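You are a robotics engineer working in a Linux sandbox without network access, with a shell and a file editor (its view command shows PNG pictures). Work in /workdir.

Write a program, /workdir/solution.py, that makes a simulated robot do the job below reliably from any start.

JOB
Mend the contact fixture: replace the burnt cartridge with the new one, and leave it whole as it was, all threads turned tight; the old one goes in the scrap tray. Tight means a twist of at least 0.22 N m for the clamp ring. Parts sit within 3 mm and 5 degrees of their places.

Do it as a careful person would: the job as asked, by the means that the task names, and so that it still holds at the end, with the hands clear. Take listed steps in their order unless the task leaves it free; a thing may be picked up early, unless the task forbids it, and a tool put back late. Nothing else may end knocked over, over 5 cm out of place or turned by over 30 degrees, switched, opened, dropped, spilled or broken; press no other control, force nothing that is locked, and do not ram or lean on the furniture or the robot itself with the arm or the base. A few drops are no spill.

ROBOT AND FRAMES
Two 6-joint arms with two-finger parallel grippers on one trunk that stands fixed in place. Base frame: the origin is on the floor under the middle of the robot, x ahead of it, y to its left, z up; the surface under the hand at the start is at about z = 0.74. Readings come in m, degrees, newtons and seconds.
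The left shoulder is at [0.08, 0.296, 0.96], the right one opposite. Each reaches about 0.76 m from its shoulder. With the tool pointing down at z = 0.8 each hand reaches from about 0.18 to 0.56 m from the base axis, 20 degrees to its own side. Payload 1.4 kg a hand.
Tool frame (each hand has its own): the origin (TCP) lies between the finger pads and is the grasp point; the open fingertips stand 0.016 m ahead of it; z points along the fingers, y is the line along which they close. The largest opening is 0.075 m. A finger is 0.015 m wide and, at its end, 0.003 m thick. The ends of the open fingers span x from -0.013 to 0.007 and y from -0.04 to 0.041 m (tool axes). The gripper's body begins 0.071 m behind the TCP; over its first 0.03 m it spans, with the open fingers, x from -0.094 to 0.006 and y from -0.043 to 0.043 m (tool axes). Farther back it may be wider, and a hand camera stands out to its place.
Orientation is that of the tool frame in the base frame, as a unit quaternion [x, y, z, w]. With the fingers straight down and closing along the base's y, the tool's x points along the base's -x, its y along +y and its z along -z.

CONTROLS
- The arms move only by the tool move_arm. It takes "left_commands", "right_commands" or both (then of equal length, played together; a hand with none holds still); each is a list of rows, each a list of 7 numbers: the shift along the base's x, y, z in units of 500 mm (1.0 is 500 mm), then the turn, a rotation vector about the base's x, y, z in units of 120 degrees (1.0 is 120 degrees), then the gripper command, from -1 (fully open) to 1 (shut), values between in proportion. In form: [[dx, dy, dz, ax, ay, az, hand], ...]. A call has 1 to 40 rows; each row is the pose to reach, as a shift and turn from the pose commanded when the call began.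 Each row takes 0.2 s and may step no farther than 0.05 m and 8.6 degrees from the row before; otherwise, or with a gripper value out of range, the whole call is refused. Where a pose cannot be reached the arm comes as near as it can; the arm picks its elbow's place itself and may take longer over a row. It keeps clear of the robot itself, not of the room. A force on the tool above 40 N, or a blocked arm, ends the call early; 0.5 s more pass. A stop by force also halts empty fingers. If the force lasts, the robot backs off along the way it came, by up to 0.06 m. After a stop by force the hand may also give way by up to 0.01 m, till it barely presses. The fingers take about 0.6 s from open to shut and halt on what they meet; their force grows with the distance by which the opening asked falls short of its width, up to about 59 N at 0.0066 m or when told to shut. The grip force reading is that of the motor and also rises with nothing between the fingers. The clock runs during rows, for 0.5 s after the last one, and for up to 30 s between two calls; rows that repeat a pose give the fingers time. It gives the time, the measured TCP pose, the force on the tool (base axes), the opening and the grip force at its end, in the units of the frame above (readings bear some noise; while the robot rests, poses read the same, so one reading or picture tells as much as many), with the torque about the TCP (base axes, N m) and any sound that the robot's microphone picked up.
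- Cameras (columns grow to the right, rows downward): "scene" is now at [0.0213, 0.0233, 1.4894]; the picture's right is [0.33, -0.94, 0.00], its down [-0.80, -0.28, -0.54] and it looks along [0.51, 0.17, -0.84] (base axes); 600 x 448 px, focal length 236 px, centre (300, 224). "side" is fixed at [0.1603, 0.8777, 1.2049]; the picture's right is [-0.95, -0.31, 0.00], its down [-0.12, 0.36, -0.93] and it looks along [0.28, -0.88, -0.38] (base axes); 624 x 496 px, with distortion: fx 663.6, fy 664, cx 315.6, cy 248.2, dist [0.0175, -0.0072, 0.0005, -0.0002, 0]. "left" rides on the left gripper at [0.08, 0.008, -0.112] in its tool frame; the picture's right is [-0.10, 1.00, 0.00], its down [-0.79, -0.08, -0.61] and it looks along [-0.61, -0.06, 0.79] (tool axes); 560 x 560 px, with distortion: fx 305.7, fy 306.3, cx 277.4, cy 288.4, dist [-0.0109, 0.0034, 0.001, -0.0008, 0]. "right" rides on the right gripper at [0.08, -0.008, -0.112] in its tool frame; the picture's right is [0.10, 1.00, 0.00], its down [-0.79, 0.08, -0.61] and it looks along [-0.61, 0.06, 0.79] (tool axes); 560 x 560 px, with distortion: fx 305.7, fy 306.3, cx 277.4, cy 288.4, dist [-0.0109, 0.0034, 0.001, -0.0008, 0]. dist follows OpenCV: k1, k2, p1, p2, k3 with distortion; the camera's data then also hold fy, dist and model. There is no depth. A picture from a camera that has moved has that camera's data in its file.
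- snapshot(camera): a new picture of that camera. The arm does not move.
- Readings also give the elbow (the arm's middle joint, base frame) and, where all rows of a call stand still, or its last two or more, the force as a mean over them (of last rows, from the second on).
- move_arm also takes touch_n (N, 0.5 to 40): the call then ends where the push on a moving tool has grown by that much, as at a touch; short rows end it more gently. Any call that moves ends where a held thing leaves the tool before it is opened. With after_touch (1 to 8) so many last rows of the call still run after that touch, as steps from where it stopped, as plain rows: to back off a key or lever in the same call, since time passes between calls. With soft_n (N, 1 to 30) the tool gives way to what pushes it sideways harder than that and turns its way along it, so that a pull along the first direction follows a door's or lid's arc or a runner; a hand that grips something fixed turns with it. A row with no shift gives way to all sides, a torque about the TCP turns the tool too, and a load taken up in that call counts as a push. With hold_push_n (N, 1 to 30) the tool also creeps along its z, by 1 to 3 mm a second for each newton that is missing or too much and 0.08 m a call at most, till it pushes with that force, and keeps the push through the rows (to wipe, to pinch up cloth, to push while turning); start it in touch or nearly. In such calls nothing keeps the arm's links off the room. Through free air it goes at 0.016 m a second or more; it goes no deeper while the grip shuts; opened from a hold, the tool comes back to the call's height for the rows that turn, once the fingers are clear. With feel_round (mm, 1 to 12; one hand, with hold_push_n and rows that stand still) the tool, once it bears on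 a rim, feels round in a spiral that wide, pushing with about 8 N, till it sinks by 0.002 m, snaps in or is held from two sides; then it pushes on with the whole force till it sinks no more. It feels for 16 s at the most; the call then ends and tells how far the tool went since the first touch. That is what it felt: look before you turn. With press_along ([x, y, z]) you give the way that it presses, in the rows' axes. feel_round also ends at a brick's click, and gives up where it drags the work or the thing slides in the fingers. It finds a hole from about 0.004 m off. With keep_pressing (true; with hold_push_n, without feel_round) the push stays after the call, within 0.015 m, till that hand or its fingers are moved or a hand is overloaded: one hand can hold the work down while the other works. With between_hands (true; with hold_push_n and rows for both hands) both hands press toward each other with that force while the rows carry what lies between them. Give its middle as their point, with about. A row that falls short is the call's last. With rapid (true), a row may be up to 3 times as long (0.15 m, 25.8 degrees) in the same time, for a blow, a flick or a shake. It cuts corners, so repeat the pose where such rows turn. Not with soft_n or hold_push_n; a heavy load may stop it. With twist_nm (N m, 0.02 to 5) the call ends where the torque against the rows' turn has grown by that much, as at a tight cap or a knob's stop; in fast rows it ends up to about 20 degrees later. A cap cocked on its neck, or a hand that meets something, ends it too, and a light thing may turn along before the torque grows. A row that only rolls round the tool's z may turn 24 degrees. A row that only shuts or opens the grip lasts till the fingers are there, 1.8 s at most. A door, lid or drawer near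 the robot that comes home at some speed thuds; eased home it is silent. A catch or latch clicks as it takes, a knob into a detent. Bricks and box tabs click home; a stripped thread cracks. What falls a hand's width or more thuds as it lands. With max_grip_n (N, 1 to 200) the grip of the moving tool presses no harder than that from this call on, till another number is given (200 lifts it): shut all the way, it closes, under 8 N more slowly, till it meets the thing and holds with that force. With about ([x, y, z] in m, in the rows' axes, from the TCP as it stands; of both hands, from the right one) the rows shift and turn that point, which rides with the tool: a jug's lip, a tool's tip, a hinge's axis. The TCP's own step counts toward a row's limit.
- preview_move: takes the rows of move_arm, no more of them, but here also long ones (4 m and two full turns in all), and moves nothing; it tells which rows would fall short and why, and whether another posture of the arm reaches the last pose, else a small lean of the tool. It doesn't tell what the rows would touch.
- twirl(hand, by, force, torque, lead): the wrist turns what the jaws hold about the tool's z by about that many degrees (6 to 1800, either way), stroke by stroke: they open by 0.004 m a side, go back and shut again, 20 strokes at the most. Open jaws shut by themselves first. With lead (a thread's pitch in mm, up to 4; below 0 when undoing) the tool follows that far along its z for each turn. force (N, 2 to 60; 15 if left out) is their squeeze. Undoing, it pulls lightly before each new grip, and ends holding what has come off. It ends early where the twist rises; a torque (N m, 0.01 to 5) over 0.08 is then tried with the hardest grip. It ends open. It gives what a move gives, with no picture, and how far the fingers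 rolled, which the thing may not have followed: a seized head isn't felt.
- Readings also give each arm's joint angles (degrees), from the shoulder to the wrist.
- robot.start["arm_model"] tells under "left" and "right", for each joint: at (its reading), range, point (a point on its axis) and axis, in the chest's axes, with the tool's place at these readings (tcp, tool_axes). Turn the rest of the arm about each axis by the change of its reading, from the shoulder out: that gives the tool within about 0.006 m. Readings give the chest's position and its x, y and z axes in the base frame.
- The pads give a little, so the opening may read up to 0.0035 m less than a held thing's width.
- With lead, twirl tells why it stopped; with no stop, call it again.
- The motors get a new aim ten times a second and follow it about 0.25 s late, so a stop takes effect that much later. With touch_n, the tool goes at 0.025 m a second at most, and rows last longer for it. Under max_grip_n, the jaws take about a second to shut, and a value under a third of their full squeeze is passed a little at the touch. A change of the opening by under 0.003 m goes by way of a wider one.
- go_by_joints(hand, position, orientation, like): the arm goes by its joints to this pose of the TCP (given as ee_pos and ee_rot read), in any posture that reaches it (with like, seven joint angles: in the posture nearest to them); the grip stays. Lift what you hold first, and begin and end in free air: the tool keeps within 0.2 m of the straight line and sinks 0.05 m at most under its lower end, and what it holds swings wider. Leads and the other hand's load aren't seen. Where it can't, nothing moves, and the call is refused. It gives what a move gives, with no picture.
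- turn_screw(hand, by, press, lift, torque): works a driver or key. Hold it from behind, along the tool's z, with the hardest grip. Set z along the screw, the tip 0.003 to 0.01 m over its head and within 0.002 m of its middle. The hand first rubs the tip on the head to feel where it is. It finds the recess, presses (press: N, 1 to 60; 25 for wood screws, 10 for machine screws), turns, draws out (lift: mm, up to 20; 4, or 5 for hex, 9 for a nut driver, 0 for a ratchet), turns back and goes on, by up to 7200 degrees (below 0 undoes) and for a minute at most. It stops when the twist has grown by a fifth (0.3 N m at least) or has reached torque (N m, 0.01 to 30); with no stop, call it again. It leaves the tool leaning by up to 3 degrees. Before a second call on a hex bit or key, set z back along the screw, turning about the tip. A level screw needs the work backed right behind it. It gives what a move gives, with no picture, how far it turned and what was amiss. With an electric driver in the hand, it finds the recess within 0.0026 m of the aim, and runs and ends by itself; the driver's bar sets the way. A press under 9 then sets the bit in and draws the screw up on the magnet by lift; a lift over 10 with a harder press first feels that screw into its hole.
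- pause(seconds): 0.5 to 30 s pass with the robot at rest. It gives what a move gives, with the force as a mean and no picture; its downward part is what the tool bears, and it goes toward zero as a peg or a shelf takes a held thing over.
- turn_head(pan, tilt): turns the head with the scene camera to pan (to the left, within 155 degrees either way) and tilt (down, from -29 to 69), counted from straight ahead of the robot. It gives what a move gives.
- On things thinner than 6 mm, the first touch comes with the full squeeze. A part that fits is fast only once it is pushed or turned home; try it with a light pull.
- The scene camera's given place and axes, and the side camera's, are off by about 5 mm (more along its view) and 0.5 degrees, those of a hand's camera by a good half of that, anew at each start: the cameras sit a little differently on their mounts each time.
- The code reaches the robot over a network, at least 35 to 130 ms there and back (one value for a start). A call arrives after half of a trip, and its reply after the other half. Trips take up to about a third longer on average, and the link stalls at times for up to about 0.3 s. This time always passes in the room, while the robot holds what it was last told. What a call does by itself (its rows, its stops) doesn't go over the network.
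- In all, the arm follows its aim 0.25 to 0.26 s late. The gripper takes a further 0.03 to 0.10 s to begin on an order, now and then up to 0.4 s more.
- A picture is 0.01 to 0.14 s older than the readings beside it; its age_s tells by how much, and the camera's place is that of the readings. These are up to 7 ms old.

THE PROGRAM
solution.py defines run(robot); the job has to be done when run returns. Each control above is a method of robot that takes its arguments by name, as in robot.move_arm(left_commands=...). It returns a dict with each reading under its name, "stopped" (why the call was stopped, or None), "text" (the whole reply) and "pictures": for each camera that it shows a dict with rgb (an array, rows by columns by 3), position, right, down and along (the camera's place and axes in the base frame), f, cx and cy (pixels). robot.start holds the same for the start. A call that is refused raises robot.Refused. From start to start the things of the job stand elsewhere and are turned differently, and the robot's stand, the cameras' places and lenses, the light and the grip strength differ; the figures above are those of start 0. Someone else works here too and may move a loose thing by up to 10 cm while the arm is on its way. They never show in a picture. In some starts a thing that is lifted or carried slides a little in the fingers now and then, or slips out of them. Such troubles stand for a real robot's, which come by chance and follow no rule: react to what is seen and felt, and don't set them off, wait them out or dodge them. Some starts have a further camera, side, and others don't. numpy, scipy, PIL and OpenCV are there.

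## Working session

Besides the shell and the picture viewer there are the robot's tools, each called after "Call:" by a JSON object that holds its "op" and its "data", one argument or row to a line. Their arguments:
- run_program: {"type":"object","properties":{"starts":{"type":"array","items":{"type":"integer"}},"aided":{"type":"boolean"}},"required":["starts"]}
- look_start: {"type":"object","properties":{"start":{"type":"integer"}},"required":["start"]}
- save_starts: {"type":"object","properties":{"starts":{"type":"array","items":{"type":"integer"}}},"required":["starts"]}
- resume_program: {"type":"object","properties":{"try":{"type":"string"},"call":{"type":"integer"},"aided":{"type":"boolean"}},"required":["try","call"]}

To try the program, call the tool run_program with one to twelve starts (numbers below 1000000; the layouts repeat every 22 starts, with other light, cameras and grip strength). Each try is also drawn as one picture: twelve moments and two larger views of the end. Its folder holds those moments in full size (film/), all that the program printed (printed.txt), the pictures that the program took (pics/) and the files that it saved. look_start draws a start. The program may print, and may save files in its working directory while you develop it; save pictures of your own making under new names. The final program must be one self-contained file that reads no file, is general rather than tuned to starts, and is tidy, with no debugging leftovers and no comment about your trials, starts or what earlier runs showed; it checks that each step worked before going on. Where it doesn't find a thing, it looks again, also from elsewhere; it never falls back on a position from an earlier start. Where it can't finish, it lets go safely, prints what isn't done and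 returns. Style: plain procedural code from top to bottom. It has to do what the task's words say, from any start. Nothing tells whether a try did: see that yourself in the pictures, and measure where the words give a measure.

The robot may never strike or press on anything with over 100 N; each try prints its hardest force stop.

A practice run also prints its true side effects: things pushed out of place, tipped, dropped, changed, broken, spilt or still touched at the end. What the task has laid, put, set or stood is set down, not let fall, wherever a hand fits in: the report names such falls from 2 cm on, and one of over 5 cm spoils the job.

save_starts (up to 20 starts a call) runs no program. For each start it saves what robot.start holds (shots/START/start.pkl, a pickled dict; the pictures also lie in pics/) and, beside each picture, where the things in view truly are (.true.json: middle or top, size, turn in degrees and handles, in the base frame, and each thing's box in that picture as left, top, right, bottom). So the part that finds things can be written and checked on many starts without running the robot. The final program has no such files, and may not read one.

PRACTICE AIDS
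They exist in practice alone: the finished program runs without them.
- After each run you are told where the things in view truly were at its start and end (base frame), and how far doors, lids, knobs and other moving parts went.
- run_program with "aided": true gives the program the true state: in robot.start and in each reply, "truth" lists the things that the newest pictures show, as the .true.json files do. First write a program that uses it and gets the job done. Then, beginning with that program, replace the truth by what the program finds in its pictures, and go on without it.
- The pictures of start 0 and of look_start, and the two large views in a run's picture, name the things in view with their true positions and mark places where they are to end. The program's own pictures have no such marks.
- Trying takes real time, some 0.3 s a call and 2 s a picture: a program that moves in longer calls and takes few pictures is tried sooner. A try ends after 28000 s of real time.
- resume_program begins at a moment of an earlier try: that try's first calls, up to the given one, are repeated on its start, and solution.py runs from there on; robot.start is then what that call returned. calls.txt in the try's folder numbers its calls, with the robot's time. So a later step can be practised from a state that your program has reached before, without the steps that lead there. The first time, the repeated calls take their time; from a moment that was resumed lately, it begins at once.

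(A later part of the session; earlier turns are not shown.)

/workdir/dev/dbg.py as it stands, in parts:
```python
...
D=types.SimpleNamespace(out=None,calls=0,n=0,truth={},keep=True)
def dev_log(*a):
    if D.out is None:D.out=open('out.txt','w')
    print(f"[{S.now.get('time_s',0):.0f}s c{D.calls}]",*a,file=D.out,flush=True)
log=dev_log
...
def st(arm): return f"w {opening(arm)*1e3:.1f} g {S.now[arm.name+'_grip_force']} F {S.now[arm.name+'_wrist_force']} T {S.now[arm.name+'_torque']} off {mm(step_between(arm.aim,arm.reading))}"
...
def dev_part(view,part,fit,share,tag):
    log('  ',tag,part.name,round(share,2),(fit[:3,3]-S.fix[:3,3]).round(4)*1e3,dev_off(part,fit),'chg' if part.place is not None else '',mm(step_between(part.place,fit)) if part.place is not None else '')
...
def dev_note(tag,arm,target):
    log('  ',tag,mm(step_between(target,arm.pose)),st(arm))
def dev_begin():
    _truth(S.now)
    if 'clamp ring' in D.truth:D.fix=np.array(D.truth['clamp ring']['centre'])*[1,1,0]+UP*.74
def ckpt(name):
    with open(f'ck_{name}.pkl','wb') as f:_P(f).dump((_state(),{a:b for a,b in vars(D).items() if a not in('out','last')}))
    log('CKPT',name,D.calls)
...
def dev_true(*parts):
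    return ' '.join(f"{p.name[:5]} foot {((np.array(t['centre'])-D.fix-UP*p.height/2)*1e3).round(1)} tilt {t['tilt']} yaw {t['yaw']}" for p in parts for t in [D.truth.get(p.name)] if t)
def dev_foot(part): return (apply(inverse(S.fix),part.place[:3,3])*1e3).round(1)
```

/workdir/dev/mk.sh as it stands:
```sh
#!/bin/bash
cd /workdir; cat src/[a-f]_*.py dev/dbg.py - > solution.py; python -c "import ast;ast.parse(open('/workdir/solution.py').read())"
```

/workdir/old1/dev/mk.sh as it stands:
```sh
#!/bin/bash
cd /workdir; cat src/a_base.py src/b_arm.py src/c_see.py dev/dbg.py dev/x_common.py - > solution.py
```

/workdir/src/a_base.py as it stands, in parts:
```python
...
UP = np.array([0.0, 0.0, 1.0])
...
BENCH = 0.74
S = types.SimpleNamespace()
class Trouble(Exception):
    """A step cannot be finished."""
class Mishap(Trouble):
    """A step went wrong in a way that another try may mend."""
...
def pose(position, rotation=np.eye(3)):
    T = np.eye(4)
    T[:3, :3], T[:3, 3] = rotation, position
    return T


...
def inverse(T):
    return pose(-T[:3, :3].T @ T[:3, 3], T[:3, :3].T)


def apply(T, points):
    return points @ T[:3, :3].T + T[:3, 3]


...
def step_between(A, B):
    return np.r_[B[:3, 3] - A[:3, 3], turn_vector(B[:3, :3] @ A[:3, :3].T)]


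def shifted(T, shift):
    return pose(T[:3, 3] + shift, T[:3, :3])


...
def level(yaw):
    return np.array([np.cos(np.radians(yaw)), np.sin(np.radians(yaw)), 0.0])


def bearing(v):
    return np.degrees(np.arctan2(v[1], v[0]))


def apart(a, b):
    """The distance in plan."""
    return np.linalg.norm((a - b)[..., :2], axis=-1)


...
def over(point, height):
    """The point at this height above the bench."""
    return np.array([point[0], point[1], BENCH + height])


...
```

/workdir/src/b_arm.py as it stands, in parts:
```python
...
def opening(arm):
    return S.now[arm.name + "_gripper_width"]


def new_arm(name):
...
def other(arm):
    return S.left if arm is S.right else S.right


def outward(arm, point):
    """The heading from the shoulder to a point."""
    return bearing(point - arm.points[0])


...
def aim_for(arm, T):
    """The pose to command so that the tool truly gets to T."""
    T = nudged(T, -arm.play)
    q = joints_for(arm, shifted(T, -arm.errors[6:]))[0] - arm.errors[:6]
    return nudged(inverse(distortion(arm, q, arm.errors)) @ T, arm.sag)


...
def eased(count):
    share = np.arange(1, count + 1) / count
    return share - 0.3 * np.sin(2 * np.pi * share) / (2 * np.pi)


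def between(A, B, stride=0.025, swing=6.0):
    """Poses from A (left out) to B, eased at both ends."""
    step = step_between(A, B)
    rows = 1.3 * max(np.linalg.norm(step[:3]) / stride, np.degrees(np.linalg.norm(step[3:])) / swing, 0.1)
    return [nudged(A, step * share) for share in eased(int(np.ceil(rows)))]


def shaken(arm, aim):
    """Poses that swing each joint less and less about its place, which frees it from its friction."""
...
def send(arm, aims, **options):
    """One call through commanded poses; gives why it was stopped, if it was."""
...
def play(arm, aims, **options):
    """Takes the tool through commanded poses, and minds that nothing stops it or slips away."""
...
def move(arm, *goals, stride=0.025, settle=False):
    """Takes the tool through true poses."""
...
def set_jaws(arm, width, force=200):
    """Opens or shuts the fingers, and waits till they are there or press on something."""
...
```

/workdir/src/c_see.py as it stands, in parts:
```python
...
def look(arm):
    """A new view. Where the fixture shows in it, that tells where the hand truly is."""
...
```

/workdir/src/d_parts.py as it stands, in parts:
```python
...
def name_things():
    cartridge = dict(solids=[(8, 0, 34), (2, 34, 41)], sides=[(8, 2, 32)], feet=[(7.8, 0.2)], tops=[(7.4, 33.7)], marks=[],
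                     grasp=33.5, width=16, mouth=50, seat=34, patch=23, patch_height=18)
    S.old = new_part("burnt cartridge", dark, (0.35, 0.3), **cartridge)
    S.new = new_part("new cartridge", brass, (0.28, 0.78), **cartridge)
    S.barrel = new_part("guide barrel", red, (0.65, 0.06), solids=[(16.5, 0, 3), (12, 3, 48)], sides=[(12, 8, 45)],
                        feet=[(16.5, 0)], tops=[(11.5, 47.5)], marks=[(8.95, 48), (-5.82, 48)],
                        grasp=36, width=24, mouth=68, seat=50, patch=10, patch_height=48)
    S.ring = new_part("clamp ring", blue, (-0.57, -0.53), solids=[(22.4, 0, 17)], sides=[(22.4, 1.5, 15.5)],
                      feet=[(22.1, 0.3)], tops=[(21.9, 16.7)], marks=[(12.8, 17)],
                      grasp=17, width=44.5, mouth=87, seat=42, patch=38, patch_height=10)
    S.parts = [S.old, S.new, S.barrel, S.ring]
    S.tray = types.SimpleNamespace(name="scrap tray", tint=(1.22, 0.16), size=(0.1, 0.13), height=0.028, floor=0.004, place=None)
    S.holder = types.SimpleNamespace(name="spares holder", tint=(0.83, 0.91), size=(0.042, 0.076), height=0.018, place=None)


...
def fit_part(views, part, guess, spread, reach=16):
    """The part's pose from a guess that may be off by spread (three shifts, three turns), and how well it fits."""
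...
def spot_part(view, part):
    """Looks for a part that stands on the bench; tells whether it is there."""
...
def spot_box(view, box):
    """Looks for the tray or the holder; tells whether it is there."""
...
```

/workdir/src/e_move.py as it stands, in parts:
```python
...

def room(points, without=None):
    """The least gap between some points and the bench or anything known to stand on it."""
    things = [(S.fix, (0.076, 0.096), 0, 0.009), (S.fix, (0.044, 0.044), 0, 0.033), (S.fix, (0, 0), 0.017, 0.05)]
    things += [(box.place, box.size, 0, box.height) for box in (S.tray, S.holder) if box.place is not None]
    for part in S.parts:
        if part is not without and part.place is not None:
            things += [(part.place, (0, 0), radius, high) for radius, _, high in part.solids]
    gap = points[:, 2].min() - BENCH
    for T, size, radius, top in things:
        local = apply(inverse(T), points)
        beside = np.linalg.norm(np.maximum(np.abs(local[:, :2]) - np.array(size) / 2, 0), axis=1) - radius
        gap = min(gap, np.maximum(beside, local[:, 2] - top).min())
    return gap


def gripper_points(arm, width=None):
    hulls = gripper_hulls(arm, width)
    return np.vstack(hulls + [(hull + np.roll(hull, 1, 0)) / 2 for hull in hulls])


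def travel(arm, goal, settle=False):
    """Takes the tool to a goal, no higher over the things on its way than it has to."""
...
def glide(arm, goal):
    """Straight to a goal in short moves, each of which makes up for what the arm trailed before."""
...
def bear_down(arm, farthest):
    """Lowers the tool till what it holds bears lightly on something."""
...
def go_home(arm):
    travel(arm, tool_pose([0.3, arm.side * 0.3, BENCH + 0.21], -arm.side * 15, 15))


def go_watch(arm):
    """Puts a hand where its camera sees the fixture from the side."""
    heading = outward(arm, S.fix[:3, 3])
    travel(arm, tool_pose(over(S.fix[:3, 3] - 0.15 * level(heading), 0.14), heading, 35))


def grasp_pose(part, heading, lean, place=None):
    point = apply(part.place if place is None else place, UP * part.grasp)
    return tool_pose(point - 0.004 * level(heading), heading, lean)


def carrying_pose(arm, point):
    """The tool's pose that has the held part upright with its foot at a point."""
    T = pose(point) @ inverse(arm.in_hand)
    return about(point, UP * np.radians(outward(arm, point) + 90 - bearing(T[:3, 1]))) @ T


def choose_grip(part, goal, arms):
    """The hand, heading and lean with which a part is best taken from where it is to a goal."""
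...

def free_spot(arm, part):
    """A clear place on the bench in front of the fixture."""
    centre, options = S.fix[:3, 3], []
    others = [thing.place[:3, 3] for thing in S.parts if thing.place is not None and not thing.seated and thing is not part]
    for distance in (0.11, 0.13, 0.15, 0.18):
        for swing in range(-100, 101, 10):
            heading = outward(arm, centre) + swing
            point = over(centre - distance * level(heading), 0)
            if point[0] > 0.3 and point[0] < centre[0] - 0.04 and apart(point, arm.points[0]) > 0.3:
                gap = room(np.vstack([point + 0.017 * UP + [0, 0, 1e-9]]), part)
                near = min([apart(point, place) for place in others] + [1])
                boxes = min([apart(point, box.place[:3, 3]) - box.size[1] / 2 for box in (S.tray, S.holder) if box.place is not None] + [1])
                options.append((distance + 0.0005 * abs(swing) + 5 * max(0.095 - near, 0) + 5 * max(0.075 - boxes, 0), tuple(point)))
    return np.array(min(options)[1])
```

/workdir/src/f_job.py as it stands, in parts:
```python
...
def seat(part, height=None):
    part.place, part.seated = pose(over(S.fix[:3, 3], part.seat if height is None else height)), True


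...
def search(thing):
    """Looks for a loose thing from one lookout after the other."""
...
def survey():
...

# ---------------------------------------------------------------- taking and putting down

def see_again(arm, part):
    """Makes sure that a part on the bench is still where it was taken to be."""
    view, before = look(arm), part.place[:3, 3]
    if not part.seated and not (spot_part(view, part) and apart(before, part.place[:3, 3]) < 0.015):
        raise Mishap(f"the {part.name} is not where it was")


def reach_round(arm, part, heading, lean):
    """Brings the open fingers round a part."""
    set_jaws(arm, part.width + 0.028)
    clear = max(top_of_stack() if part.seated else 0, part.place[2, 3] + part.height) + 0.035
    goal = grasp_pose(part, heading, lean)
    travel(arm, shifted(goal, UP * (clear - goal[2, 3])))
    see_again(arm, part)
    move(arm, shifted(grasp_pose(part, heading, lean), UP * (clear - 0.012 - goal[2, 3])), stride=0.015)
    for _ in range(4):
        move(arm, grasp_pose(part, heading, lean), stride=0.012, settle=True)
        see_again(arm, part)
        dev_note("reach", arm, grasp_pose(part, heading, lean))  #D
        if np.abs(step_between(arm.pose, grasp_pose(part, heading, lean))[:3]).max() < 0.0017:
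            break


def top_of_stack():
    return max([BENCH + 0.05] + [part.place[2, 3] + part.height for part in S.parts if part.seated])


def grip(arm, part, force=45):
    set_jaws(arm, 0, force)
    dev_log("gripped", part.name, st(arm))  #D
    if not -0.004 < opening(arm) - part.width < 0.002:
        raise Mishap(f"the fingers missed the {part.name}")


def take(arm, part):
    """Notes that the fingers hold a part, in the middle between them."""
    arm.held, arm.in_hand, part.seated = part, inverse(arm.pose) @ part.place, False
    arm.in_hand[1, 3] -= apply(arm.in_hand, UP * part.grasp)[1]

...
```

```bash
cd /workdir
python - <<'E'
import re
p='/workdir/src/e_move.py';s=open(p).read()
i=s.index('def free_spot')
s=s[:i]+'''def free_spot(arm):
    """A clear place for the held part on the bench in front of the fixture."""
    part, centre, options = arm.held, S.fix[:3, 3], []
    fingers = gripper_points(arm, part.width + 0.03)
    loose = [each.place[:3, 3] for each in S.parts if each.place is not None and not each.seated and each is not part]
    for x in np.arange(centre[0] - 0.06, 0.29, -0.02):
        for y in centre[1] + np.arange(-0.16, 0.17, 0.02):
            point = over([x, y], 0)
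            gaps = (room(over(point, 0.06)[None] - [0, 0, 0.055], part, False) - 0.03,
                    room(apply(carrying_pose(arm, point), fingers), part, False),
                    min([apart(point, place) for place in loose] + [1]) - 0.065)
            aside = abs(outward(arm, point) - outward(arm, centre))
            cramped = max(0.3 - apart(point, arm.points[0]), apart(point, arm.points[0]) - 0.48, 0)
            options.append((apart(point, centre) + 0.001 * aside + 5 * (max(0.03 - min(gaps), 0) + cramped), tuple(point)))
    return np.array(min(options)[1])
'''
s=s.replace('''def room(points, without=None):
    """The least gap between some points and the bench or anything known to stand on it."""''','''def room(points, without=None, bench=True):
    """The least gap between some points and anything known to stand on the bench, or the bench itself."""''')
s=s.replace("gap = points[:, 2].min() - BENCH\n","gap = points[:, 2].min() - BENCH if bench else np.inf\n")
s=s.replace("room(over(point, 0.06)[None] - [0, 0, 0.055], part, False)","room(point[None] - UP, part, False)")
open(p,'w').write(s)

p='/workdir/src/d_parts.py';s=open(p).read()
s=s.replace("mouth=87","mouth=86")
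open(p,'w').write(s)

p='/workdir/src/f_job.py';s=open(p).read()
i=s.index('# ---------------------------------------------------------------- taking and putting down')
s=s[:i]+'''# ---------------------------------------------------------------- taking and putting down

def foot(part):
    """How high a part's foot is above the bench."""
    return part.place[2, 3] - BENCH


def top_of_stack():
    return max([BENCH + 0.05] + [part.place[2, 3] + part.height for part in S.parts if part.seated])


def holding(part):
    """The hand that holds a part, if any."""
    return next((arm for arm in (S.left, S.right) if arm.held is part), None)


def look_round(arm):
    """A new view, with which the places of the things on the bench are brought up to date."""
    view = look(arm)
    for box in (S.tray, S.holder):
        spot_box(view, box)
    for part in (S.new, S.barrel, S.ring):
        if not part.seated and not holding(part):
            spot_part(view, part)


def see_again(arm, part):
    """Makes sure that a part is still where it was taken to be."""
    view, before = look(arm), part.place[:3, 3]
    if part.seated:
        fit, share = fit_part([view], part, part.place, [0.001, 0.001, 0.003, 0.02, 0.02, 0.02], 8)  #D
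        dev_part(view, part, fit, share, "again")  #D
    elif not spot_part(view, part):
        part.place = None
        raise Mishap(f"the {part.name} is not where it was")
    elif apart(before, part.place[:3, 3]) > 0.015:
        raise Mishap(f"the {part.name} has been moved")


def reach_round(arm, part, heading, lean):
    """Brings the open fingers round a part."""
    go_home(other(arm))
    set_jaws(arm, part.width + 0.028)
    clear = max(top_of_stack() if part.seated else 0, part.place[2, 3] + part.height) + 0.035
    goal = grasp_pose(part, heading, lean)
    travel(arm, shifted(goal, UP * (clear - goal[2, 3])))
    see_again(arm, part)
    move(arm, shifted(grasp_pose(part, heading, lean), UP * (clear - 0.012 - goal[2, 3])), stride=0.015)
    for _ in range(4):
        move(arm, grasp_pose(part, heading, lean), stride=0.012, settle=True)
        see_again(arm, part)
        dev_note("reach", arm, grasp_pose(part, heading, lean))  #D
        if np.abs(step_between(arm.pose, grasp_pose(part, heading, lean))[:3]).max() < 0.0017:
            break


def grip(arm, part, force=45):
    set_jaws(arm, 0, force)
    dev_log("gripped", part.name, st(arm))  #D
    if not -0.004 < opening(arm) - part.width < 0.002:
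        raise Mishap(f"the fingers missed the {part.name}")


def take(arm, part):
    """Notes that the fingers hold a part, in the middle between them."""
    arm.held, arm.in_hand, part.seated = part, inverse(arm.pose) @ part.place, False
    arm.in_hand[1, 3] -= apply(arm.in_hand, UP * part.grasp)[1]


def lift(arm):
    """Lifts the held part straight off the bench or the fixture."""
    part = arm.held
    if apart(part.place[:3, 3], S.fix[:3, 3]) < 0.02:
        glide(arm, shifted(arm.pose, UP * max(top_of_stack() + 0.004 - part.place[2, 3], 0.001)))
    else:
        move(arm, shifted(arm.pose, 0.022 * UP), stride=0.008)


def pick_up(part, goal, arms):
    """Picks a part up with one of these hands, to take it to a goal; gives the hand that has it."""
    if not holding(part):
        arm, heading, lean = choose_grip(part, goal, arms)
        dev_log("PICK", part.name, arm.name, round(heading - outward(arm, part.place[:3, 3])), lean)  #D
        reach_round(arm, part, heading, lean)
        grip(arm, part)
        take(arm, part)
        lift(arm)
    return holding(part)


def measure_held(*arms):
    """Finds how the first hand's part sits in its fingers, from these hands' cameras."""
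    arm, views = arms[0], [look(each) for each in arms]
    part = arm.held
    fit, share = fit_part(views, part, part.place, [0.004] * 3 + [0.05] * 3)
    dev_part(views, part, fit, share, f"held{len(arms)}")  #D
    if share > 0.5 and len(arms) > 1:
        arm.in_hand = inverse(arm.pose) @ fit
        part.place = fit


def let_go(arm):
    """Takes the push off, opens the fingers and lifts them clear."""
    part = arm.held
    play(arm, between(arm.aim, arm.reading, 0.004))
    arm.held, arm.sag = None, np.zeros(6)
    set_jaws(arm, part.width + 0.028)


def withdraw(arm, part):
    top = max(part.place[2, 3] + part.height, top_of_stack() if apart(part.place[:3, 3], S.fix[:3, 3]) < 0.03 else 0)
    move(arm, shifted(arm.pose, UP * (top + 0.04 - arm.pose[2, 3])), stride=0.015)


def set_down(arm, point):
    part = arm.held
    travel(arm, carrying_pose(arm, point + 0.02 * UP))
    measure_held(arm)
    move(arm, carrying_pose(arm, point + 0.006 * UP), stride=0.006)
    bear_down(arm, 0.025)
    dev_note("down", arm, carrying_pose(arm, point))  #D
    let_go(arm)
    part.place = pose([*part.place[:2, 3], point[2]])
    withdraw(arm, part)


def lay_aside(arm):
    """Stands the held part on a clear place on the bench."""
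    part, point = arm.held, None
    for _ in range(3):
        look_round(other(arm) if point is None else arm)
        before, point = point, free_spot(arm)
        dev_log("SPOT", point)  #D
        if before is not None and apart(before, point) < 0.025:
            break
        travel(arm, carrying_pose(arm, point + 0.05 * UP))
    set_down(arm, point)
    see_again(arm, part)


# ---------------------------------------------------------------- taking the fixture apart

def ring_pose(arm, swing):
    return grasp_pose(S.ring, outward(arm, S.fix[:3, 3]) + swing, 24)


def swing_aims(arm, start, end, push=0.0):
    """Commanded poses that swing the tool about the fixture's axis, aiming lower than the ring by push."""
    count = int(np.ceil(abs(end - start) / 6.3))
    goals = [shifted(ring_pose(arm, start + (end - start) * share), -UP * push) for share in eased(count)]
    aims = [aim_for(arm, goal) for goal in goals]
    return between(arm.aim, aims[0], 0.01, 8) + aims[1:]


def unscrew_ring(arm):
    """Undoes the ring stroke by stroke, till a light pull lifts it."""
    ring = S.ring
    reach_round(arm, ring, outward(arm, S.fix[:3, 3]) - 60, 24)
    for _ in range(20):
        grip(arm, ring)
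        play(arm, swing_aims(arm, -60, 60))
        seat(ring, min(foot(ring) + 0.0005, ring.loose))
        before = arm.pose[2, 3]
        move(arm, shifted(ring_pose(arm, 60), 0.015 * UP), stride=0.006)
        dev_log("stroke rise", round(1000 * (arm.pose[2, 3] - before), 1), st(arm))  #D
        if arm.pose[2, 3] - before > 0.005:
            ring.place = shifted(ring.place, UP * (arm.pose[2, 3] - before))
            return
        move(arm, ring_pose(arm, 60), stride=0.01)
        set_jaws(arm, ring.width + 0.022)
        play(arm, swing_aims(arm, 60, -60))
    raise Trouble("the clamp ring does not come loose")


def take_ring_off():
    arm = S.worker
    if not arm.held:
        unscrew_ring(arm)
        look(arm)
        take(arm, S.ring)
        lift(arm)
    lay_aside(arm)


def take_barrel_off():
    lay_aside(pick_up(S.barrel, S.fix[:3, 3], [S.worker]))


def scrap_old():
    arm = pick_up(S.old, S.tray.place[:3, 3], (S.left, S.right))
    for _ in range(4):
        point = S.tray.place[:3, 3]
        travel(arm, carrying_pose(arm, over(point, 0.045)))
        if not spot_box(look(arm), S.tray):
            search(S.tray)
        elif apart(point, S.tray.place[:3, 3]) < 0.02:
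            break
    set_down(arm, over(S.tray.place[:3, 3], S.tray.floor))
    view = look(arm)
    fit, share = fit_part([view], S.old, S.old.place, [0.01, 0.01, 0.002, 0.02, 0.02, 0.02])  #D
    dev_part(view, S.old, fit, share, "intray")  #D
    S.scrapped = True


# ---------------------------------------------------------------- putting it together again

def line_up(arm, point):
    for _ in range(3):
        move(arm, carrying_pose(arm, point), stride=0.008, settle=True)
        look(arm)
        dev_note("line", arm, carrying_pose(arm, point))  #D
        if apart(arm.held.place[:3, 3], point) < 0.0011:
            break


def enter(arm, centre):
    """Lowers the held part till it has passed the rim that it must get over or into."""
    part = arm.held
    hover = over(centre, part.mouth + 0.006)
    for _ in range(10):
        measure_held(arm, other(arm))
        line_up(arm, hover)
        move(arm, carrying_pose(arm, over(centre - 0.0006 * level(outward(arm, centre)), part.mouth - 0.01)), stride=0.004)
        dev_log("  entered?", dev_foot(part), st(arm))  #D
        if foot(part) > part.mouth - 0.003:
            play(arm, shaken(arm, arm.aim))
            dev_log("  shaken", dev_foot(part), st(arm))  #D
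        if foot(part) < part.mouth - 0.003:
            return
        glide(arm, carrying_pose(arm, hover))
    raise Trouble(f"the {part.name} does not go on")


def lower_onto_fixture(part, height):
    """Fetches a part and lowers it, with the other hand watching, till its foot rests at this height."""
    arm = pick_up(part, over(S.fix[:3, 3], top_of_stack() - BENCH), (S.left, S.right))
    travel(arm, carrying_pose(arm, over(S.fix[:3, 3], top_of_stack() - BENCH + 0.012)), settle=True)
    go_watch(other(arm))
    under = [each for each in S.parts if each.seated]
    enter(arm, apply(under[-1].place, UP * under[-1].height) if under else S.fix[:3, 3])
    glide(arm, carrying_pose(arm, over(S.fix[:3, 3], height + 0.004)))
    bear_down(arm, 0.015)
    measure_held(arm, other(arm))
    dev_log("  down", dev_foot(part), dev_true(part), st(arm))  #D
    return arm


def check_seated(part, height):
    """Looks from both hands whether a part stands on the fixture with its foot at this height."""
    seat(part, height)
    views = [look(S.left), look(S.right)]
    fit, share = fit_part(views, part, part.place, [0.002, 0.002, 0.004, 0.03, 0.03, 0.03])
    dev_part(views, part, fit, share, "seated")  #D
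    if share > 0.5:
        part.place = fit


def put_on(part):
    arm = lower_onto_fixture(part, part.seat)
    let_go(arm)
    seat(part)
    withdraw(arm, part)
    check_seated(part, part.seat)


def put_ring_on():
    arm = lower_onto_fixture(S.ring, S.ring.loose)
    let_go(arm)
    seat(S.ring, S.ring.loose)
    withdraw(arm, S.ring)
    check_seated(S.ring, S.ring.loose)


def twist(arm):
    return S.now[arm.name + "_torque"][2]


def tighten_ring():
    arm, ring = S.worker, S.ring
    reach_round(arm, ring, outward(arm, S.fix[:3, 3]) + 60, 24)
    for _ in range(16):
        grip(arm, ring)
        stopped = send(arm, swing_aims(arm, 60, -60, 0.003), twist_nm=0.25)
        swing = (bearing(arm.pose[:3, 1]) - 90 - outward(arm, S.fix[:3, 3]) + 180) % 360 - 180
        seat(ring, max(foot(ring) - 0.0015 * (60 - swing) / 360, ring.seat))
        dev_log("stroke", round(swing), dev_foot(ring), st(arm))  #D
        if stopped:
            twists = [0, 0]
            while swing > -70 and np.mean(twists[-2:]) < 0.45:
                swing -= 2
                play(arm, between(arm.aim, aim_for(arm, ring_pose(arm, swing))) * 3)
                twists.append(twist(arm))
            dev_log("twists", twists, round(swing), st(arm))  #D
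            S.tight = np.mean(twists[-2:]) >= 0.45
        play(arm, between(arm.aim, arm.reading, 0.004))
        set_jaws(arm, ring.width + 0.022)
        if S.tight:
            break
        play(arm, swing_aims(arm, swing, 60))
    else:
        raise Trouble("the clamp ring does not get tight")
    withdraw(arm, ring)
    go_watch(other(arm))
    check_seated(ring, ring.seat)


# ---------------------------------------------------------------- the job

def next_step():
    if not S.scrapped:
        if S.ring.seated or holding(S.ring):
            return take_ring_off
        return take_barrel_off if S.barrel.seated or holding(S.barrel) else scrap_old
    for part in (S.new, S.barrel):
        if not part.seated:
            return lambda: put_on(part)
    return put_ring_on if not S.ring.seated else None if S.tight else tighten_ring


def recover():
    """Frees the hands after a mishap and finds again what has been lost."""
    for arm in (S.left, S.right):
        if arm.held and opening(arm) < arm.held.width - 0.005:
            arm.held.place, arm.held, arm.sag = None, None, np.zeros(6)
        if arm.held:
            lift(arm)
        else:
            set_jaws(arm, 0.075)
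            move(arm, shifted(arm.pose, UP * max(BENCH + 0.14 - arm.pose[2, 3], 0.001)), stride=0.015)
        look(arm)  #D
        dev_log("RECOVER", dev_true(*S.parts))  #D
    for part in S.parts:
        if part.place is None:
            search(part)


def begin(robot):
    S.robot, S.now, S.scrapped, S.tight = robot, dict(robot.start), False, False
    S.left, S.right = new_arm("left"), new_arm("right")
    name_things()


def work():
    mishaps = 0
    while next_step():
        try:
            dev_log("STEP", next_step().__name__)  #D
            ckpt(str(D.calls))  #D
            next_step()()
        except Mishap as mishap:
            mishaps += 1
            print(f"Mishap: {mishap}.")
            dev_log("MISHAP", mishap)  #D
            if mishaps > 8:
                raise
            recover()
    for arm in (S.left, S.right):
        go_home(arm)
'''
open(p,'w').write(s)
p='/workdir/src/d_parts.py';s=open(p).read()
s=s.replace("mouth=86, seat=42,","mouth=86, seat=42, loose=46.5,")
open(p,'w').write(s)
E
cat > dev/main.py <<'E'
def run(robot):
    begin(robot);dev_begin()
    try:
        survey();work();print('done')
    except Trouble as e:
        log('TROUBLE',e);print('TROUBLE',e)
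E
dev/mk.sh < dev/main.py; df -h /workdir | tail -1; du -sh runs/015_start2 runs
```

```text
/dev/vda        252G  2.4G   79G   3% /
40M	runs/015_start2
572M	runs
```

Call:
{"op": "run_program", "data": {
  "starts": [0,3,8],
  "aided": true
}}

```text
start 0: the program ran to its end; ended at 582 s after 345 calls; force stops 0; side effects: none; picture: runs/018_start0/film.png
truly, at the start (base frame, m): new cartridge middle [0.384, 0.128, 0.76], turned -145.0 degrees; guide barrel middle [0.48, 0.1, 0.814], turned -90.0 degrees; clamp ring middle [0.48, 0.1, 0.79], turned -90.0 degrees; scrap tray top [0.49, 0.3, 0.744], turned -90.0 degrees; scrap tray middle [0.49, 0.3, 0.754], turned -90.0 degrees; spares holder middle [0.49, -0.08, 0.749], turned -90.0 degrees
truly, at the end (base frame, m): new cartridge middle [0.48, 0.1, 0.794], turned -141.0 degrees; guide barrel middle [0.48, 0.1, 0.814], turned -90.0 degrees; clamp ring middle [0.48, 0.1, 0.79], turned -164.0 degrees; burnt cartridge middle [0.498, 0.299, 0.764], turned -64.0 degrees; scrap tray top [0.49, 0.3, 0.744], turned -90.0 degrees; scrap tray middle [0.49, 0.3, 0.754], turned -90.0 degrees; spares holder middle [0.49, -0.08, 0.749], turned -90.0 degrees
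Mishap: the fingers missed the burnt cartridge.
done

start 3: the program ran to its end; ended at 616 s after 367 calls; force stops 0; side effects: none; picture: runs/018_start3/film.png
truly, at the start (base frame, m): new cartridge middle [0.391, -0.169, 0.76], turned -97.0 degrees; guide barrel middle [0.48, -0.05, 0.814], turned -90.0 degrees; clamp ring middle [0.48, -0.05, 0.79], turned -90.0 degrees; scrap tray top [0.49, 0.15, 0.744], turned -90.0 degrees; scrap tray middle [0.49, 0.15, 0.754], turned -90.0 degrees; spares holder middle [0.49, -0.23, 0.749], turned -90.0 degrees
truly, at the end (base frame, m): new cartridge middle [0.48, -0.05, 0.794], turned -89.0 degrees; guide barrel middle [0.48, -0.05, 0.814], turned -90.0 degrees; clamp ring middle [0.48, -0.05, 0.79], turned -50.0 degrees; burnt cartridge middle [0.502, 0.142, 0.764], turned -70.0 degrees; scrap tray top [0.49, 0.15, 0.744], turned -90.0 degrees; spares holder middle [0.49, -0.23, 0.749], turned -90.0 degrees; scrap tray middle [0.49, 0.15, 0.754], turned -90.0 degrees
Mishap: the guide barrel is not where it was.
done

start 8: the program ran to its end; ended at 594 s after 354 calls; force stops 0; side effects: none; picture: runs/018_start8/film.png
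truly, at the start (base frame, m): new cartridge middle [0.583, -0.069, 0.76], turned 110.0 degrees; guide barrel middle [0.48, 0.05, 0.814], turned -90.0 degrees; clamp ring middle [0.48, 0.05, 0.79], turned -90.0 degrees; scrap tray top [0.49, 0.25, 0.744], turned -90.0 degrees; scrap tray middle [0.49, 0.25, 0.754], turned -90.0 degrees; spares holder middle [0.49, -0.13, 0.749], turned -90.0 degrees
truly, at the end (base frame, m): new cartridge middle [0.48, 0.05, 0.794], turned 126.0 degrees; guide barrel middle [0.48, 0.05, 0.814], turned -90.0 degrees; clamp ring middle [0.48, 0.05, 0.79], turned -165.0 degrees; burnt cartridge middle [0.497, 0.249, 0.764], turned -66.0 degrees; scrap tray top [0.49, 0.25, 0.744], turned -90.0 degrees; scrap tray middle [0.49, 0.25, 0.754], turned -90.0 degrees; spares holder middle [0.49, -0.13, 0.749], turned -90.0 degrees
done
```

```bash
cd /workdir; ls runs | tail -3
```

```text
018_start0
018_start3
018_start8
```

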